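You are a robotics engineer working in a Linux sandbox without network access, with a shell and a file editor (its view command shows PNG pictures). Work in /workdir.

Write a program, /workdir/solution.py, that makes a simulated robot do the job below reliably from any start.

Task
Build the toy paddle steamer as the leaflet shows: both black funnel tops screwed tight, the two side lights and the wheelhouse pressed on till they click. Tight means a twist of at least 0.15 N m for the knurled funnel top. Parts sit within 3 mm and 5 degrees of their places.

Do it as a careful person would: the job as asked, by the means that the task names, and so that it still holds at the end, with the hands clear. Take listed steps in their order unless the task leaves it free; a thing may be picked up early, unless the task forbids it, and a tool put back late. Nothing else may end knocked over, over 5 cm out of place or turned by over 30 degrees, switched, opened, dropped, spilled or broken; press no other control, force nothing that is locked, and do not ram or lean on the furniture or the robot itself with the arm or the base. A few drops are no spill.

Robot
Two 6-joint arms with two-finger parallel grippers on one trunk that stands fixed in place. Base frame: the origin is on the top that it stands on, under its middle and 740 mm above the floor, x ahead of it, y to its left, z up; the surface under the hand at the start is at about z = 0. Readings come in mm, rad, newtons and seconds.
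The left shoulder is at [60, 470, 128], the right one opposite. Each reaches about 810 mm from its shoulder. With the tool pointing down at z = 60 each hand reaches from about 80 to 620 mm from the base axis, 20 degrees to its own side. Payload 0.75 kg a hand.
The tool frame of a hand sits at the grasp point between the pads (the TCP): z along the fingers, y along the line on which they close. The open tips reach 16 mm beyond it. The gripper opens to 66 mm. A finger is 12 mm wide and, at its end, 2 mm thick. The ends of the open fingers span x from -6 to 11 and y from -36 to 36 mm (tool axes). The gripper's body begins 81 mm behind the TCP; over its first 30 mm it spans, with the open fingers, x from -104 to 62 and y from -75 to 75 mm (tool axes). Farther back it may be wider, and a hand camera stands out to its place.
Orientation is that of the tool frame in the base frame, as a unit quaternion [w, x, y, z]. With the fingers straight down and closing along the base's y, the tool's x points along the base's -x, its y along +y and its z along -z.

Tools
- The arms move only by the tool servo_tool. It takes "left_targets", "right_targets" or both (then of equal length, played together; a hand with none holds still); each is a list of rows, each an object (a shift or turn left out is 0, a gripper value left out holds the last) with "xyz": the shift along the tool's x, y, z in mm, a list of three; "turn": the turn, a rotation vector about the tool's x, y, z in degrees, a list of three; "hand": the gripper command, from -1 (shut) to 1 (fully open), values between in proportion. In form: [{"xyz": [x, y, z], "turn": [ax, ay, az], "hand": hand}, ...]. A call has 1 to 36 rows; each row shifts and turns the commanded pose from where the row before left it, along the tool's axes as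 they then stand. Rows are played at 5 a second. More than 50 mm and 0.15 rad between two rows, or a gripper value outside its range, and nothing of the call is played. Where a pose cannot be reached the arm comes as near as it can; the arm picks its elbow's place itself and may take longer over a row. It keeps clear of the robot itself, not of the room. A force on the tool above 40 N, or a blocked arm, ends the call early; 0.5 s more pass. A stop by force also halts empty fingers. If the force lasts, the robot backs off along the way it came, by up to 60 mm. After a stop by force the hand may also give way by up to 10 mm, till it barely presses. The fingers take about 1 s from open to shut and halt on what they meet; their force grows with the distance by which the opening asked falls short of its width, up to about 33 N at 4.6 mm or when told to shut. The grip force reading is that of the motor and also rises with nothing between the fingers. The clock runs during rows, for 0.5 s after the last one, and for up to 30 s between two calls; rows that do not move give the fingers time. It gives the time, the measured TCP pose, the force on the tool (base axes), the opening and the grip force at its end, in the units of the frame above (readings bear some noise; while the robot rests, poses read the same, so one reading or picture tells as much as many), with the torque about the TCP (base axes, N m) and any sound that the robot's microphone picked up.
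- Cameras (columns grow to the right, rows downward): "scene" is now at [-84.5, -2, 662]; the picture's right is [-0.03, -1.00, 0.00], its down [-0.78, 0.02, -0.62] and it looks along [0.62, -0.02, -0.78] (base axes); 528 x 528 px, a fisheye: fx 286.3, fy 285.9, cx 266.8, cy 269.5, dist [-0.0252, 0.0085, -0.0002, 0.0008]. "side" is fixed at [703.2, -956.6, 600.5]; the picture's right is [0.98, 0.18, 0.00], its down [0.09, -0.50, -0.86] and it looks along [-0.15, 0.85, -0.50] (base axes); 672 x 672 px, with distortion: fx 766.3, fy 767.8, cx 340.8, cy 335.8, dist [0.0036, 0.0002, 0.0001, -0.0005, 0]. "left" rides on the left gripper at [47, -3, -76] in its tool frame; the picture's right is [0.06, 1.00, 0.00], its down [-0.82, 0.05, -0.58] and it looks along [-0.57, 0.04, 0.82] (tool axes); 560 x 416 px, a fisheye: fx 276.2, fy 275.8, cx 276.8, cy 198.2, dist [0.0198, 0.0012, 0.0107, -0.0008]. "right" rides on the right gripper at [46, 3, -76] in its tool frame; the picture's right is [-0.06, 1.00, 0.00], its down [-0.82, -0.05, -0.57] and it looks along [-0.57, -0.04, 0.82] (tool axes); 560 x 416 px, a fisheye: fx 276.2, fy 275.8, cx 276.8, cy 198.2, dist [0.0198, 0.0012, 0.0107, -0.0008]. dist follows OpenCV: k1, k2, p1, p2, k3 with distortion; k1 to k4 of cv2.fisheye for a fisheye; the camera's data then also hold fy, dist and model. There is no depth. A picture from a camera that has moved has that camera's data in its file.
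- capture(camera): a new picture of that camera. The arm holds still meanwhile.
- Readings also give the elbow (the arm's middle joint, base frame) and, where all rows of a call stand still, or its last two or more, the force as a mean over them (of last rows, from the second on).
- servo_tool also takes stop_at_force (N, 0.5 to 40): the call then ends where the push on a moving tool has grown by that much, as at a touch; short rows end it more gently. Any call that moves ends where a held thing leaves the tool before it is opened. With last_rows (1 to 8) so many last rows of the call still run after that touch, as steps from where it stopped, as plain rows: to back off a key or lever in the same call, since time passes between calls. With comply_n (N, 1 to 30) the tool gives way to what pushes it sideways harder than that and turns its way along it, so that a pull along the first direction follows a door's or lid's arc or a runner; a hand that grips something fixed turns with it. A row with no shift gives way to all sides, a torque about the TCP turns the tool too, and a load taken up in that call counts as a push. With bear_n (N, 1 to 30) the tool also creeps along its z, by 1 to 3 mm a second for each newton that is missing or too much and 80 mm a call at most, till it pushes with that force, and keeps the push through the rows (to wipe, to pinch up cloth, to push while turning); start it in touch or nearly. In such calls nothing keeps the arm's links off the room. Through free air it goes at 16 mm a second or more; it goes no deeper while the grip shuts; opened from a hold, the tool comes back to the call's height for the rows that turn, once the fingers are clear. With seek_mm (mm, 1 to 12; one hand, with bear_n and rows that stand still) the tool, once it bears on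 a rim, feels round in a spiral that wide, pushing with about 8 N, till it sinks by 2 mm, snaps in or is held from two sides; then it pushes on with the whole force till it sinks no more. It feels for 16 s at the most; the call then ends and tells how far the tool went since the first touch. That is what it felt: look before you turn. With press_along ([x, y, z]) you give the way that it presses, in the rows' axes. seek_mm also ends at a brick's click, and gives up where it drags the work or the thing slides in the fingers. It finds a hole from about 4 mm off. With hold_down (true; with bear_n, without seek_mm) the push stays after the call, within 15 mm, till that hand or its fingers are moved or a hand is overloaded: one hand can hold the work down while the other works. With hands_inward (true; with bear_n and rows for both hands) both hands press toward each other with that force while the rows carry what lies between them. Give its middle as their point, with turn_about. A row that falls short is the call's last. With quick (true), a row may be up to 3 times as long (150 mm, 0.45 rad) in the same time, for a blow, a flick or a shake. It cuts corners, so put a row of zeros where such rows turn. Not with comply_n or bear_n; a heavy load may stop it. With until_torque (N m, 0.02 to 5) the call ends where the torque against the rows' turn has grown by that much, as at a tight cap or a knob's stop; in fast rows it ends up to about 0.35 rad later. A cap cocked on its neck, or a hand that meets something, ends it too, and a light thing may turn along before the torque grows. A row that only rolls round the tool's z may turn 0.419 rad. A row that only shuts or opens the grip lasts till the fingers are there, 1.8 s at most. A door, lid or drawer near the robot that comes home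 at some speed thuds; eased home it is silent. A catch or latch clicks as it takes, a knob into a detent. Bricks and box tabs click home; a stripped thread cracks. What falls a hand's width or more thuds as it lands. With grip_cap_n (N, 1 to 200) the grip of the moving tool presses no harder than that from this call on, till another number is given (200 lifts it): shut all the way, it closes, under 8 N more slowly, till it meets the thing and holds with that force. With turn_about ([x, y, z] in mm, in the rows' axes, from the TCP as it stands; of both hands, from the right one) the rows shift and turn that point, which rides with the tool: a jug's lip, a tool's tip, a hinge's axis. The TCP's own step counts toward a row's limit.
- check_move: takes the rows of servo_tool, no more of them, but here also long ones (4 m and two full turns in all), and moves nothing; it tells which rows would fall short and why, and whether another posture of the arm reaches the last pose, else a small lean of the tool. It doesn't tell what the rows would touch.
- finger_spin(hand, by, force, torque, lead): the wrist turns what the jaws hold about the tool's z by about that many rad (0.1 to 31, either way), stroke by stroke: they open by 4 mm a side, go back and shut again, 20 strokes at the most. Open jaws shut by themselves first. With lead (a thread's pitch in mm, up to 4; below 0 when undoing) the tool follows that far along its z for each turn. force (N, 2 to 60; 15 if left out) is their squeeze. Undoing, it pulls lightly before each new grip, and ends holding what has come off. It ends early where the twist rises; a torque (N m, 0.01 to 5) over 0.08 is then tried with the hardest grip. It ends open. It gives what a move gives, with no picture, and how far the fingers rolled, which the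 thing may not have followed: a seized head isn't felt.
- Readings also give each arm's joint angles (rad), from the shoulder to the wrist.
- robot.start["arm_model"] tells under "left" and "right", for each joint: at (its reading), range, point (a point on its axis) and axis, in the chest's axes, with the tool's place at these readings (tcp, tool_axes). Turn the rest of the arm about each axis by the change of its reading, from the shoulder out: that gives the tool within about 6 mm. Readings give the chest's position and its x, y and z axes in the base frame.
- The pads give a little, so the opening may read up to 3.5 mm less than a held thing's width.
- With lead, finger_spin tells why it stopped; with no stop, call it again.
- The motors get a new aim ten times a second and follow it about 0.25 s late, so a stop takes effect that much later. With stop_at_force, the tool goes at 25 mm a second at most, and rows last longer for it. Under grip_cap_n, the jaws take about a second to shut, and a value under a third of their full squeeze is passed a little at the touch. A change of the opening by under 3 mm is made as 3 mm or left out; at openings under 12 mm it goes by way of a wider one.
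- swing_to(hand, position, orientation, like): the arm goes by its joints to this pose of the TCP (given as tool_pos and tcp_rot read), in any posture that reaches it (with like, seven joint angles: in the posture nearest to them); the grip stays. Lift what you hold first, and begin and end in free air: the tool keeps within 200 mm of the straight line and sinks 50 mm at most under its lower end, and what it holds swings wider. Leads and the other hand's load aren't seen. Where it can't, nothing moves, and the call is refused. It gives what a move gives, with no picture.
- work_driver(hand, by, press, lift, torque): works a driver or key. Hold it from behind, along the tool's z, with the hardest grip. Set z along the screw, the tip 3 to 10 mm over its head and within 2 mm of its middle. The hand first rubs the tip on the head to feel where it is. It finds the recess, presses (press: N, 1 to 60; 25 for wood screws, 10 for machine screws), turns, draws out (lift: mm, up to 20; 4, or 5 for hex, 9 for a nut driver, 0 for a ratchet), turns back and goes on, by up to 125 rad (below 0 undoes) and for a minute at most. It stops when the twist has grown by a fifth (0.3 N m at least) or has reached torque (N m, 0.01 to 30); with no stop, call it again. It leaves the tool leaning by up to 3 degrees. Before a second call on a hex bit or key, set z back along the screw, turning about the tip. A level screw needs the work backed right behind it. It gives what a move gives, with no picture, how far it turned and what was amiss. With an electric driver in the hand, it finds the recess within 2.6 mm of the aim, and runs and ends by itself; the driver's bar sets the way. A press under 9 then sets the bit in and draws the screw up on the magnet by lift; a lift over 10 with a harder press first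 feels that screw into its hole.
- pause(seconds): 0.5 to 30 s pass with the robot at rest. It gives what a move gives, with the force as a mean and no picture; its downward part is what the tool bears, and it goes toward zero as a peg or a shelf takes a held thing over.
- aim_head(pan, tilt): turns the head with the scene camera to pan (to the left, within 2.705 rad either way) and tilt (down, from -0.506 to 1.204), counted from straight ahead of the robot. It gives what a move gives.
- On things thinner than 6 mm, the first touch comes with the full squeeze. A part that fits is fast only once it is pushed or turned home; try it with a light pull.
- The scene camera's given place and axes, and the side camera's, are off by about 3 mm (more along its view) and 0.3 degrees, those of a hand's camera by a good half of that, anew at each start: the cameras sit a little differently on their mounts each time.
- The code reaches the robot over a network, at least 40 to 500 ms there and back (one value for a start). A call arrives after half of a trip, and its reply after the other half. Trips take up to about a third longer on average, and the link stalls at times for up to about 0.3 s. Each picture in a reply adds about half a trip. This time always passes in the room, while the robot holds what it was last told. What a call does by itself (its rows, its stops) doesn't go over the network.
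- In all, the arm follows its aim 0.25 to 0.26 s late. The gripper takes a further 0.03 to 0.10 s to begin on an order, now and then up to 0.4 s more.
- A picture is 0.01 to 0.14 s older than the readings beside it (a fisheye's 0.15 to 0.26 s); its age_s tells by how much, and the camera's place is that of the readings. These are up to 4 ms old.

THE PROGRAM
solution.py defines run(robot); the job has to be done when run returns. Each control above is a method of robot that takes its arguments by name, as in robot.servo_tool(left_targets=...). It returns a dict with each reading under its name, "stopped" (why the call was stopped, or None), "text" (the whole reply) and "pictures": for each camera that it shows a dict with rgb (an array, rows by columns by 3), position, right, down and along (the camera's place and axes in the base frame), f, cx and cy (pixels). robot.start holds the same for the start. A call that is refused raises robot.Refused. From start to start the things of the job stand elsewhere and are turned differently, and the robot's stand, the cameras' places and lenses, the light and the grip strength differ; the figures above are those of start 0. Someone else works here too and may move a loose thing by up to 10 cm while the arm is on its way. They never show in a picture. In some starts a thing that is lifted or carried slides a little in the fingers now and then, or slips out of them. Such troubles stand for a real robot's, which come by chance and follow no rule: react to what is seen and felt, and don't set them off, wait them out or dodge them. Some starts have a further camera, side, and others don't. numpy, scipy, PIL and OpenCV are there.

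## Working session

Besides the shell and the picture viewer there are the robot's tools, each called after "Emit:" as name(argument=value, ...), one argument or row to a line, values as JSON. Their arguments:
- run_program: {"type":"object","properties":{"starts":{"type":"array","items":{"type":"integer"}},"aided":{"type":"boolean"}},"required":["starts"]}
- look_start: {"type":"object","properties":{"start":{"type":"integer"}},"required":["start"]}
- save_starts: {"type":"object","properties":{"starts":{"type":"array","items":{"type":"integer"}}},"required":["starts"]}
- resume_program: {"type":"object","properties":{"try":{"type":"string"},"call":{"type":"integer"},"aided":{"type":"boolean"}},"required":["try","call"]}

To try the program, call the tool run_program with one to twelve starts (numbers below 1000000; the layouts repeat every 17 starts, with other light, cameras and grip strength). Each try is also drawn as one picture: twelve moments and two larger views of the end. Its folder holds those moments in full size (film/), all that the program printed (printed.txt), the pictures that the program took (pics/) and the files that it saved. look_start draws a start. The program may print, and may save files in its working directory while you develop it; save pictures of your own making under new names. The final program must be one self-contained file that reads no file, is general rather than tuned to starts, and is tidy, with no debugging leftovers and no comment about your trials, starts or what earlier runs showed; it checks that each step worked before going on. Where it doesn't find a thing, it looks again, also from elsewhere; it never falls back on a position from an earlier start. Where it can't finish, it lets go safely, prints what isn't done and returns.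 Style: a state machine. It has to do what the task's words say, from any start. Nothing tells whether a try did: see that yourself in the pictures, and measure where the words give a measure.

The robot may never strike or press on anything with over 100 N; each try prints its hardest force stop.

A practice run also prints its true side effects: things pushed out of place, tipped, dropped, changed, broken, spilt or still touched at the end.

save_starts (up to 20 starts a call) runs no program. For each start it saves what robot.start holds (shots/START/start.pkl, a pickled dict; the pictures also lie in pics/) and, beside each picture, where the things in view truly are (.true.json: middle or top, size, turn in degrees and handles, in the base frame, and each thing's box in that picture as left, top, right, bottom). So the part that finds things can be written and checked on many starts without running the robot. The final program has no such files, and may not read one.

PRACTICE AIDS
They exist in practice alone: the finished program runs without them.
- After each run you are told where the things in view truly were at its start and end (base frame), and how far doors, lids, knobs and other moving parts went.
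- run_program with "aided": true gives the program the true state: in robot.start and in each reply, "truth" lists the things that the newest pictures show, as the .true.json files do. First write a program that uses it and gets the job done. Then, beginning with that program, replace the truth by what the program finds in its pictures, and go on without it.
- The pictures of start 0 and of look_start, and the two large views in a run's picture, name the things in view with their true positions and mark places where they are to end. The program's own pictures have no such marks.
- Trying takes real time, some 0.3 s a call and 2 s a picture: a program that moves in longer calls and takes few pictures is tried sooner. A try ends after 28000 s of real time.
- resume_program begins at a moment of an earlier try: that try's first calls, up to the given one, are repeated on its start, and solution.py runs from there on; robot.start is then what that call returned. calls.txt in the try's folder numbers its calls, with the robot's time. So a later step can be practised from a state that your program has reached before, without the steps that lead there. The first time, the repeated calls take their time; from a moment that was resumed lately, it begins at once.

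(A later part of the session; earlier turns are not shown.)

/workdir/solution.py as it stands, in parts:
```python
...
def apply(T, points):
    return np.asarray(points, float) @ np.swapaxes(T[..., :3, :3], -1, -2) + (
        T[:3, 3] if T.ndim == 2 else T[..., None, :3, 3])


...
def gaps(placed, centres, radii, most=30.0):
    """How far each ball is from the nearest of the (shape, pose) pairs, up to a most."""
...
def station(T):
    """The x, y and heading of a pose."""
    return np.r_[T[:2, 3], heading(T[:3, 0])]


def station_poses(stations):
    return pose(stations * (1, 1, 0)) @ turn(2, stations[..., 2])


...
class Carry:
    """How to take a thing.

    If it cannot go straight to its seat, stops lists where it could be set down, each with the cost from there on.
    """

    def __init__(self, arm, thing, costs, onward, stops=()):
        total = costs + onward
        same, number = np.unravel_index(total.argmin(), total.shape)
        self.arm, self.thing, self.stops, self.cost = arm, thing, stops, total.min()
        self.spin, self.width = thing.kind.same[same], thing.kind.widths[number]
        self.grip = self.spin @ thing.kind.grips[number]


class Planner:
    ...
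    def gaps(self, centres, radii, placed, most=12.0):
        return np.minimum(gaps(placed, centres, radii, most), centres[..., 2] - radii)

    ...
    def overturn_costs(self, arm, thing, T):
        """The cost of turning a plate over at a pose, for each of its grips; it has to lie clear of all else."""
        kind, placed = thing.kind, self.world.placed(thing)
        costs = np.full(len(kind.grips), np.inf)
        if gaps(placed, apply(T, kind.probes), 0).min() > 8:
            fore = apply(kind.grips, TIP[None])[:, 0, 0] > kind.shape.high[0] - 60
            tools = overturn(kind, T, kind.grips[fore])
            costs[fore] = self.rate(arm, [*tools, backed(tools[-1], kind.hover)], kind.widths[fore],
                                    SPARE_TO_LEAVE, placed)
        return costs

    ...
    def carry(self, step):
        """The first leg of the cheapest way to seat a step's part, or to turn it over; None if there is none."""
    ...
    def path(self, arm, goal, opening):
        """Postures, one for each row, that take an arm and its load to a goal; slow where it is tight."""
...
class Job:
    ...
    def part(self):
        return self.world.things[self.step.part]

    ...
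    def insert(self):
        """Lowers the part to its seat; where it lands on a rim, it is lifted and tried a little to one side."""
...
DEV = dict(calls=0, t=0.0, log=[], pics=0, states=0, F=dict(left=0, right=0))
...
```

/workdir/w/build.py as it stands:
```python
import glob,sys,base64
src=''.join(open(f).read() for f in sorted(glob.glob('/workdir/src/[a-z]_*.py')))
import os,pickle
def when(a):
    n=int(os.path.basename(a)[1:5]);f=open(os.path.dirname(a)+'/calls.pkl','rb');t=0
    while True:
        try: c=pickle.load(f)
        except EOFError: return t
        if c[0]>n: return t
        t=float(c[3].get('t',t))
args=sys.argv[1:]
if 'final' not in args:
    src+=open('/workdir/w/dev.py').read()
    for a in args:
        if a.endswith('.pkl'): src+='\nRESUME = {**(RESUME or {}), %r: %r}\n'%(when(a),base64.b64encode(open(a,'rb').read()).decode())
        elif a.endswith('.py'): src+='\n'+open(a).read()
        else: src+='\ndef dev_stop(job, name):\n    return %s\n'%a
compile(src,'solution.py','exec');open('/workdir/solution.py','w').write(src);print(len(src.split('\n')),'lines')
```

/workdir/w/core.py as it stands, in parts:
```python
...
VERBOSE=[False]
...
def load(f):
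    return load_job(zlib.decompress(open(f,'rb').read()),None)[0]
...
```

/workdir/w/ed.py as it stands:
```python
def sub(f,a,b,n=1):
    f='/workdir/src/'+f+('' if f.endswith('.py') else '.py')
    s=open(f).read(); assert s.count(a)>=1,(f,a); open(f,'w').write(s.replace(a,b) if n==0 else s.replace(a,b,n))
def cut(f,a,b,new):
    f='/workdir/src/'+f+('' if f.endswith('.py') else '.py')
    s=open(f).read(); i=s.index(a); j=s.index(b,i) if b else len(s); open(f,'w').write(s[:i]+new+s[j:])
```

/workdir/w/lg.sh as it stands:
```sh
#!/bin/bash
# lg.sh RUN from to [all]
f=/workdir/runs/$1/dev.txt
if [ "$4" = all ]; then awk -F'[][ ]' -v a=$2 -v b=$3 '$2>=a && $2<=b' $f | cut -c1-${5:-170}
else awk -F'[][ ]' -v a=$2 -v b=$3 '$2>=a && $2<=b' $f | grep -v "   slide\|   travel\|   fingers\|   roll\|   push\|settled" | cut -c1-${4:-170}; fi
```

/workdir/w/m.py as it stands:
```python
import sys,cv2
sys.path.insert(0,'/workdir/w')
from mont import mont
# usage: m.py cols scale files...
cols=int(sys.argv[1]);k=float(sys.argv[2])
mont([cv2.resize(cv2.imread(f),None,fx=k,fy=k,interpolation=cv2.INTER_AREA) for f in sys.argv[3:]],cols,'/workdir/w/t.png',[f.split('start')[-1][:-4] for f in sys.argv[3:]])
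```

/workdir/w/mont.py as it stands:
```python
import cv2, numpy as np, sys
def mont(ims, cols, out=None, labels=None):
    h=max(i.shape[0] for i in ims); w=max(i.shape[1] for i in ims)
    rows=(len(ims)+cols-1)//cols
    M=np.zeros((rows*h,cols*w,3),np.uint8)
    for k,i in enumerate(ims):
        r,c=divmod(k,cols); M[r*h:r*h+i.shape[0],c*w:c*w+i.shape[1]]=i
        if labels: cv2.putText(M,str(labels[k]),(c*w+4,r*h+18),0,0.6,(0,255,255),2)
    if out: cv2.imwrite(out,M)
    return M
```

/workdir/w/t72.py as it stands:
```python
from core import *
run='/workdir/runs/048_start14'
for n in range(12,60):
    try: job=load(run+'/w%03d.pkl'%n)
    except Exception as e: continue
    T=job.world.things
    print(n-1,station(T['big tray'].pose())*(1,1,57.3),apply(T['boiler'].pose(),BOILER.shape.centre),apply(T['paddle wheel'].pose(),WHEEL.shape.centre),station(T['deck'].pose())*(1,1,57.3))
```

View /workdir/w/t.png

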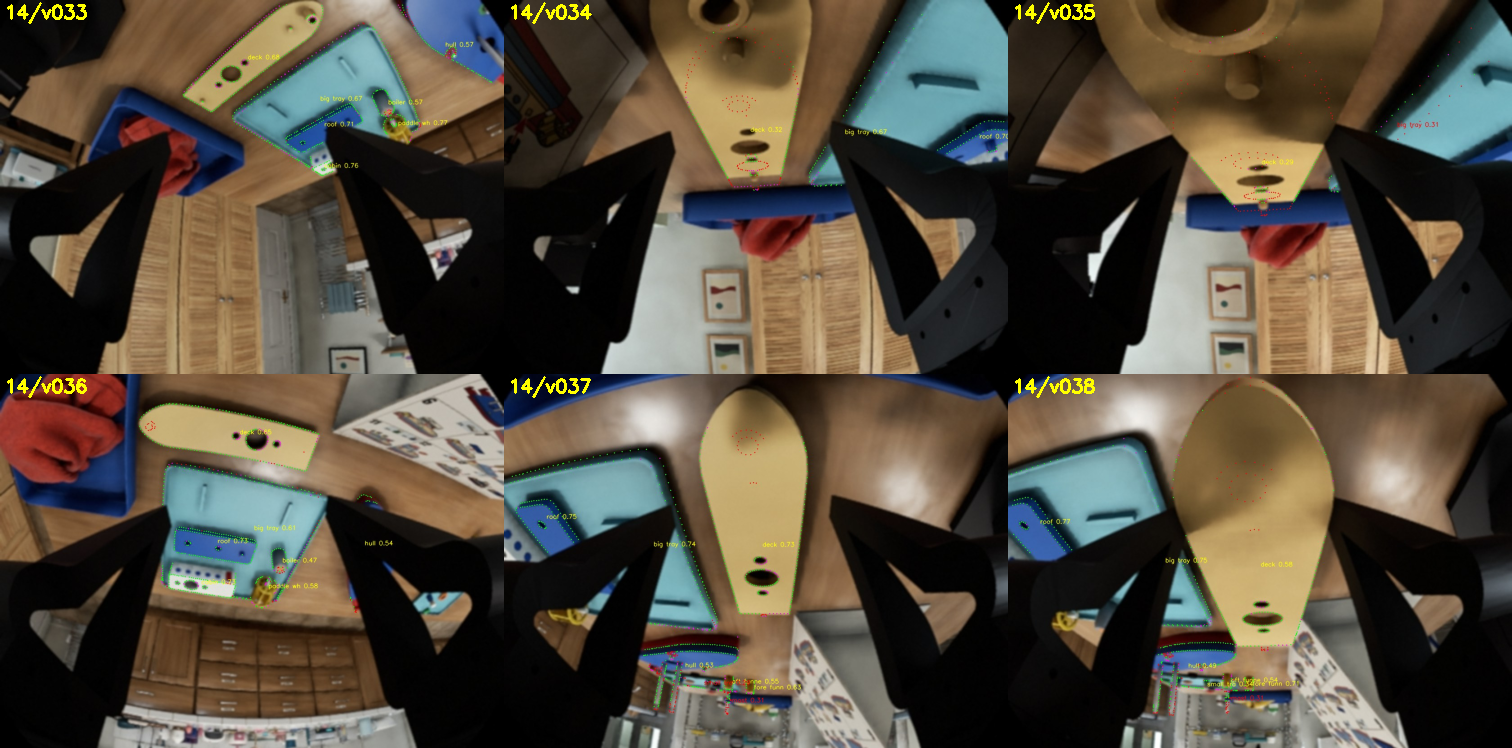

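```bash
cd /workdir/w; sed -i 's/range(12,60)/range(59,78)/; s/T\[.deck.\]/T["roof"]/' t72.py; python t72.py; ./lg.sh 048_start14 260 310 all 170;  python m.py 3 0.45 ../runs/048_start14/v05[6-9].jpg ../runs/048_start14/v06[0-1].jpg
```

```text
58 [ 538.35 -356.24    0.1 ] [ 535.56 -268.03   24.48] [ 631.27 -269.87   26.91] [ 535.5  -370.03  -90.14]
59 [ 538.79 -355.56    0.04] [ 535.49 -267.98   24.46] [ 630.4  -247.85   28.12] [ 538.53 -372.75  -90.6 ]
60 [ 538.85 -355.56    0.09] [ 535.47 -267.78   24.45] [ 633.28 -239.35   27.37] [ 539.37 -372.43  -90.35]
61 [ 538.43 -326.4     0.17] [ 535.47 -267.77   24.44] [ 633.15 -239.87   27.42] [ 538.68 -372.84  -90.46]
62 [ 541.   -326.51    0.08] [ 537.19 -237.69   24.11] [ 632.75 -240.31   27.31] [ 536.88 -373.35  -90.35]
63 [ 541.44 -326.43    0.06] [ 537.21 -236.86   24.02] [ 632.84 -240.3    27.18] [ 331.76 -340.48  -90.17]
64 [ 541.38 -324.64    0.15] [ 537.22 -236.82   24.02] [ 632.84 -240.29   27.18] [ 330.   -340.    -90.01]
65 [ 540.95 -323.24    0.19] [ 537.06 -236.82   24.02] [ 632.67 -240.32   27.18] [ 330.71 -339.97  -90.02]
66 [ 541.05 -324.07    0.12] [ 537.16 -239.08   24.89] [ 632.72 -240.22   27.08] [ 330.73 -339.86  -89.95]
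67 [ 540.95 -323.75    0.3 ] [ 537.14 -239.05   24.88] [ 632.72 -240.2    27.06] [ 326.88 -338.71  -89.37]
68 [ 540.66 -323.03    0.45] [ 537.16 -239.01   24.87] [ 632.75 -240.16   27.05] [ 330.64 -381.51   89.95]
69 [ 540.59 -322.63    0.44] [ 537.13 -239.     24.88] [ 632.72 -240.15   27.05] [ 331.63 -381.7    89.23]
70 [ 540.53 -323.5     0.44] [ 537.   -239.27   24.73] [ 632.67 -240.26   27.04] [ 331.74 -381.3    89.18]
71 [ 540.49 -324.24    0.39] [ 536.98 -239.24   24.67] [ 632.67 -240.26   27.  ] [ 329.02 -383.73   89.32]
72 [ 540.35 -324.24    0.39] [ 536.97 -239.24   24.67] [ 632.67 -240.26   27.  ] [ 541.52 -137.43  164.2 ]
73 [ 540.25 -324.48    0.38] [ 537.02 -239.26   24.68] [ 632.73 -240.13   26.91] [ 512.48  -68.04 -145.26]
74 [ 540.29 -324.54    0.39] [ 537.   -239.21   24.62] [ 632.85 -239.89   26.83] [ 513.47  -66.47 -144.61]
75 [ 540.28 -324.61    0.39] [ 536.94 -239.2    24.49] [ 632.84 -239.82   26.67] [ 513.13  -67.18 -144.96]
[260 475]   look v056 right roof:0.70 hull:0.73 deck:0.51 cabin:0.66 paddlew:0.58 boiler:0.53 bigtray:0.61
[260 475]   seated False [179.5 295.2 -63.9] 0.3
[260 475]   lies_low roof False top 29.6 up [ -0.3   0.3 100. ]
[260 475]   plan roof right cost 5.0 lean 40 griptilt 40 w 56.0 at [ 536. -355.   25.] stops 0 4.8s
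[260 475] TAKE roof try 1.0 h -63.5 [ 513.4  -67.3 -145. ]
[261 484]     travel r 14 at [ 536. -326.   59.] q [ 54  81 104 -65 166 -93] off [ 0.4  0.2 -0.6] bias [ 2 -3  5 -1 -5  0]
[263 485]   look v057 right roof:0.69 paddlew:0.85 boiler:0.66 bigtray:0.77
[264 487]     slide r by [ -0.9 -17.5 -19.7] off [ 1.4  0.8 -0.4] ang 9 F [12.7  8.  -1.1]
[265 488]     settled 1.5 in 1 off [-0.9 -0.8 -1.7] ang 9
[266 489]     slide r by [  1.  -10.8 -12. ] off [ 0.   0.5 -1. ] ang 9 F [12.9  7.1 -2.9]
[266 489]     settled 0.9 in 0 off [ 0.   0.5 -1. ] ang 9
[267 491]     fingers 0.0 -> 54.9
[268 492]     slide r by [-0. -0. 25.] off [-0.8 -0.6 -3.5] ang 5 F [-1.2  0.1 -6.3]
[270 494]   look v058 right roof:0.75 boiler:0.49 bigtray:0.64
[270 494]   hold h -41.9 -> -41.4 moved [-0.   0.3  0.1 -0.1  0.2 -0. ]
[270 494] TURN_OVER roof try 1.0 h -41.4 [ 513.4  -67.4 -145. ]
[273 514]     travel r 88 at [ 537. -424.   31.] q [  -3   55  149   34  113 -170] off [ 1.8 -6.4  1. ] bias [ 6 -7  7 -3 -1  4]
[274 515]     push 0 moved [ 0.3  0.2 -0.1] F [ 4.4 -0.7 -1. ]
[275 516]     fingers 64.4 -> 65.1
[276 518]     slide r by [ -0.4 -15.5  42.2] off [-1.5  1.6 -1.4] ang 9 F [-1.3  1.  -6. ]
[278 519]   look v059 right roof:0.70 hull:0.51 deck:0.47 paddlew:0.53 cabin:0.51 boiler:0.09! bigtray:0.42 smalltr:0.41 -['boiler']
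[278 519] CHOOSE roof try 1.0 h 83.0 [ 513.2  -67.3 -145. ]
[279 524]     travel r 7 at [ 508. -427.  314.] q [  6  31  86   7 185 -71] off [ 0.   1.4 -1.8] bias [ 3 -7  4 -1  0  5]
[281 525]   look v060 right hull:0.65 deck:0.41 paddlew:0.55 bigtray:0.28 roof:0.60 +['roof']
[281 525] INSPECT roof try 2.0 h -67.4 [ 512.9  -67.2 -145. ]
[282 530]     travel r 7 at [ 460. -406.  180.] q [ 18 -12 195  -5  82   6] off [0.7 0.1 4.1] bias [ 4 -6  6 -3 -2  8]
[284 531]   hunt big tray True [ 538.4 -326.4    0. ]
[284 531]   look v061 right roof:0.70 hull:0.66 deck:0.56 cabin:0.71 paddlew:0.71 bigtray:0.63
[284 531]   seated False [154.4 265.  -66.4] 5.5
[284 531]   lies_low roof False top 34.3 up [ 0.8  9.6 99.5]
[284 531]   plan roof right cost 9.0 lean 6 griptilt 0 w 56.0 at [ 539. -383.   29.] stops 24 4.7s
[284 531] TAKE roof try 2.0 h -66.2 [ 513.   -67.2 -145. ]
[285 542]     travel r 13 at [ 538. -380.   75.] q [  24   53  132  -15  131 -123] off [-1.2 -1.3  0.8] bias [ 4 -4  4 -3 -1  3]
[287 543]   look v062 right roof:0.61 hull:0.72 deck:0.44 cabin:0.64 paddlew:0.55 bigtray:0.57 boiler:0.58 +['boiler']
[288 546]     slide r by [  0.   -1.4 -28.3] off [0.8 1.  1.3] ang 4 F [1.4 1.4 4. ]
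[288 546]     settled 1.5 in 0 off [0.8 1.  1.3] ang 4
[289 547]     slide r by [ -0.9  -2.7 -19.2] off [1.2 1.1 0.3] ang 3 F [1.6 1.5 2.9]
[290 548]     settled 0.9 in 1 off [-0.2 -0.5 -1.8] ang 5
[291 550]     fingers 0.0 -> 54.9
[292 551]     slide r by [-0. -0. 25.] off [-0.8 -0.2 -3.7] ang 8 F [-0.9  0.6 -6.9]
[294 552]   look v063 right roof:0.70 hull:0.72 paddlew:0.67 deck:0.33! boiler:0.63 cabin:0.20! bigtray:0.69
[294 552]   hold h -44.8 -> -44.2 moved [ 0.   0.1  0.3  0.2  0.2 -0. ]
[294 552] SET_DOWN roof try 2.0 h -44.2 [ 513.1  -67.2 -145. ]
[295 557]     travel r 19 at [ 332. -352.   49.] q [  47    1  221  -14   95 -100] off [ 1.8 -0.5  3. ] bias [ 3 -6 10  0 -4  0]
[295 557]   brought to [ 330. -340.    4.] [0.  0.1 1. ] tilt 0
[297 558]   look v064 right roof:0.76 hull:0.63 deck:0.13! bigtray:0.76
[297 558]   hold h -43.9 -> -44.8 moved [ 0.3  0.  -0.1 -0.2 -0.3  0. ]
[298 560]     slide r by [ -1.2   1.1 -21.8] off [0.4 0.3 1. ] ang 14 F [2.4 0.2 3.2]
[298 560]     settled 1.5 in 0 off [0.4 0.3 1. ] ang 14
[299 561]     slide r by [-0.4 -0.3 -7.5] off [0.6 0.3 3. ] ang 10 F [-4.6 -3.9 10.4] touch
[300 562]     push 0 moved [0.  0.  0.1] F [1.9 0.6 1.8]
[301 564]     fingers 64.4 -> 64.8
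[302 566]     slide r by [-0.2  3.9 44.8] off [-2.7 -1.5 -2.5] ang 9 F [ 0.7 -1.3 -5.9]
[304 567]   look v065 right roof:0.81 hull:0.63 deck:0.40 cabin:0.40! bigtray:0.73
[304 567] CHOOSE roof try 2.0 h -70.2 [ 512.9  -67.3 -145. ]
[304 567] INSPECT roof try 3.0 h -70.2 [ 512.9  -67.3 -145. ]
[305 570]     travel r 10 at [ 302. -371.  187.] q [ 41 -41 213  -6 127   7] off [-3.4 -0.6 -3.2] bias [ 2 -1 -2  0  2  4]
[307 572]   hunt hull False [512.9 -67.3  -2.5]
[307 572]   look v066 right roof:0.60 hull:0.30! paddlew:0.61 boiler:0.48 bigtray:0.67
[307 572]   lies_low roof False top 29.8 up [ 0.6  8.7 99.6]
[307 572]   plan roof right cost 4.5 lean 35 griptilt 40 w 56.0 at [ 331. -391.   27.] stops 0 4.4s
[307 572] TAKE roof try 3.0 h -70.0 [ 512.9  -67.3 -145. ]
[308 582]     travel r 13 at [ 335. -416.   66.] q [ -20   -1  231   62  109 -212] off [ 3.9 -0.2  2.4] bias [ 0 -1  2  2  3  1]
[310 583]   look v067 right roof:0.80 hull:0.43 deck:0.37 cabin:0.54 mast:0.36! aftfunn:0.33! forefun:0.67 bigtray:0.75 smalltr:0.14!
```

View /workdir/w/t.png

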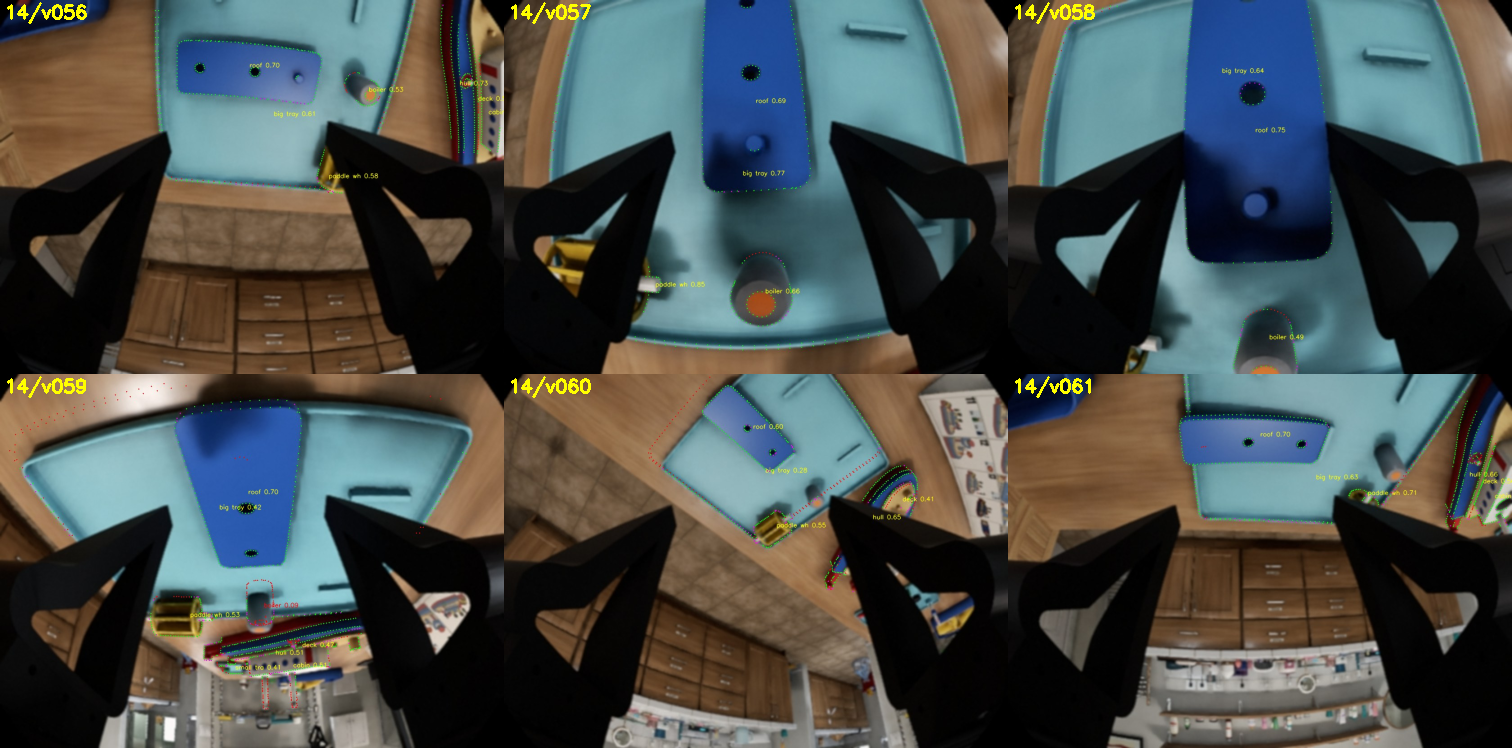

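```bash
cd /workdir/w; cat > e71.py <<'EOF'
from ed import *
sub('j_plan','''for each of its grips; it has to lie clear of all else."""''','''for each of its grips; it needs the bare table."""''')
sub('j_plan','''if gaps(placed, apply(T, kind.probes), 0).min() > 8:''','''if gaps(placed, apply(station_poses(station(T)), kind.probes), 0).min() > 8:''')
sub('j_plan','''    If it cannot go straight to its seat, stops lists''','''    If it cannot go straight to its goal, stops lists''')
EOF
python e71.py; python - <<'EOF'
import sys; sys.path.insert(0,'/workdir/w')
from core import *
import core; core.VERBOSE[0]=True
for run,n in (('048_start14','s0260_take'),('048_start14','s0307_take'),('048_start14','s0158_take'),('048_start12','s0148_take'),('048_start7','s0309_take'),('047_start341','s0462_take')):
    job=load(f'/workdir/runs/{run}/{n}.pkl'); print(run,n,job.part.upturned,end=' '); job.planner.carry(job.step)
EOF
python build.py final; cd ..; awk 'length>120{print FILENAME": "FNR}' solution.py; python - <<'EOF'
import ast,re,collections
s=open('/workdir/solution.py').read();t=ast.parse(s)
words=collections.Counter(re.findall(r'[A-Za-z_][A-Za-z_0-9]*',s))
names=set()
for n in ast.walk(t):
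    if isinstance(n,(ast.FunctionDef,ast.ClassDef)): names.add(n.name)
    if isinstance(n,ast.Name) and isinstance(n.ctx,ast.Store): names.add(n.id)
    if isinstance(n,ast.Attribute) and isinstance(n.ctx,ast.Store): names.add(n.attr)
    if isinstance(n,ast.alias): names.add((n.asname or n.name).split('.')[-1])
print([n for n in names if words[n]<2])
for f in ast.walk(t):
    if isinstance(f,ast.FunctionDef):
        st={n.id for n in ast.walk(f) if isinstance(n,ast.Name) and isinstance(n.ctx,ast.Store)}|{a.arg for a in f.args.args}
        ld={n.id for n in ast.walk(f) if isinstance(n,ast.Name) and isinstance(n.ctx,ast.Load)}
        if st-ld-{'_','self'}: print(f.name,st-ld-{'_','self'})
print(re.findall(r'\bopen\(|print\(|pickle|truth|imwrite|DEV',s))
EOF
mkdir -p old/src_049; cp src/*.py old/src_049/; cp solution.py old/final_049.py
```

```text
048_start14 s0260_take True   plan roof right cost 9.3 lean 0 griptilt 0 w 56.0 at [ 536. -379.   30.] stops 24 10.2s
048_start14 s0307_take True   plan roof right cost 4.5 lean 35 griptilt 40 w 56.0 at [ 331. -391.   27.] stops 0 9.9s
048_start14 s0158_take True   plan deck right cost 10.0 lean 16 griptilt 20 w 58.4 at [ 328. -475.   40.] stops 0 13.2s
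048_start12 s0148_take True   plan deck right cost 6.4 lean 26 griptilt 30 w 58.4 at [ 329. -424.   38.] stops 0 8.5s
048_start7 s0309_take True   plan roof right cost 5.3 lean 35 griptilt 40 w 56.0 at [ 329. -412.   29.] stops 0 6.9s
047_start341 s0462_take True   plan roof right cost 5.2 lean 35 griptilt 40 w 56.0 at [ 330. -336.   21.] stops 0 6.8s
2880 lines
['__len__']
['print(', 'print(', 'print(']
```

```bash
cd /workdir; grep -n "print(" solution.py; cmp solution.py old/final_049.py && echo final
```

```text
1906:def footprint():
1914:FOOTPRINT = footprint()
2874:            print("Not done:", ", ".join(step.part for step in self.todo))
final
```

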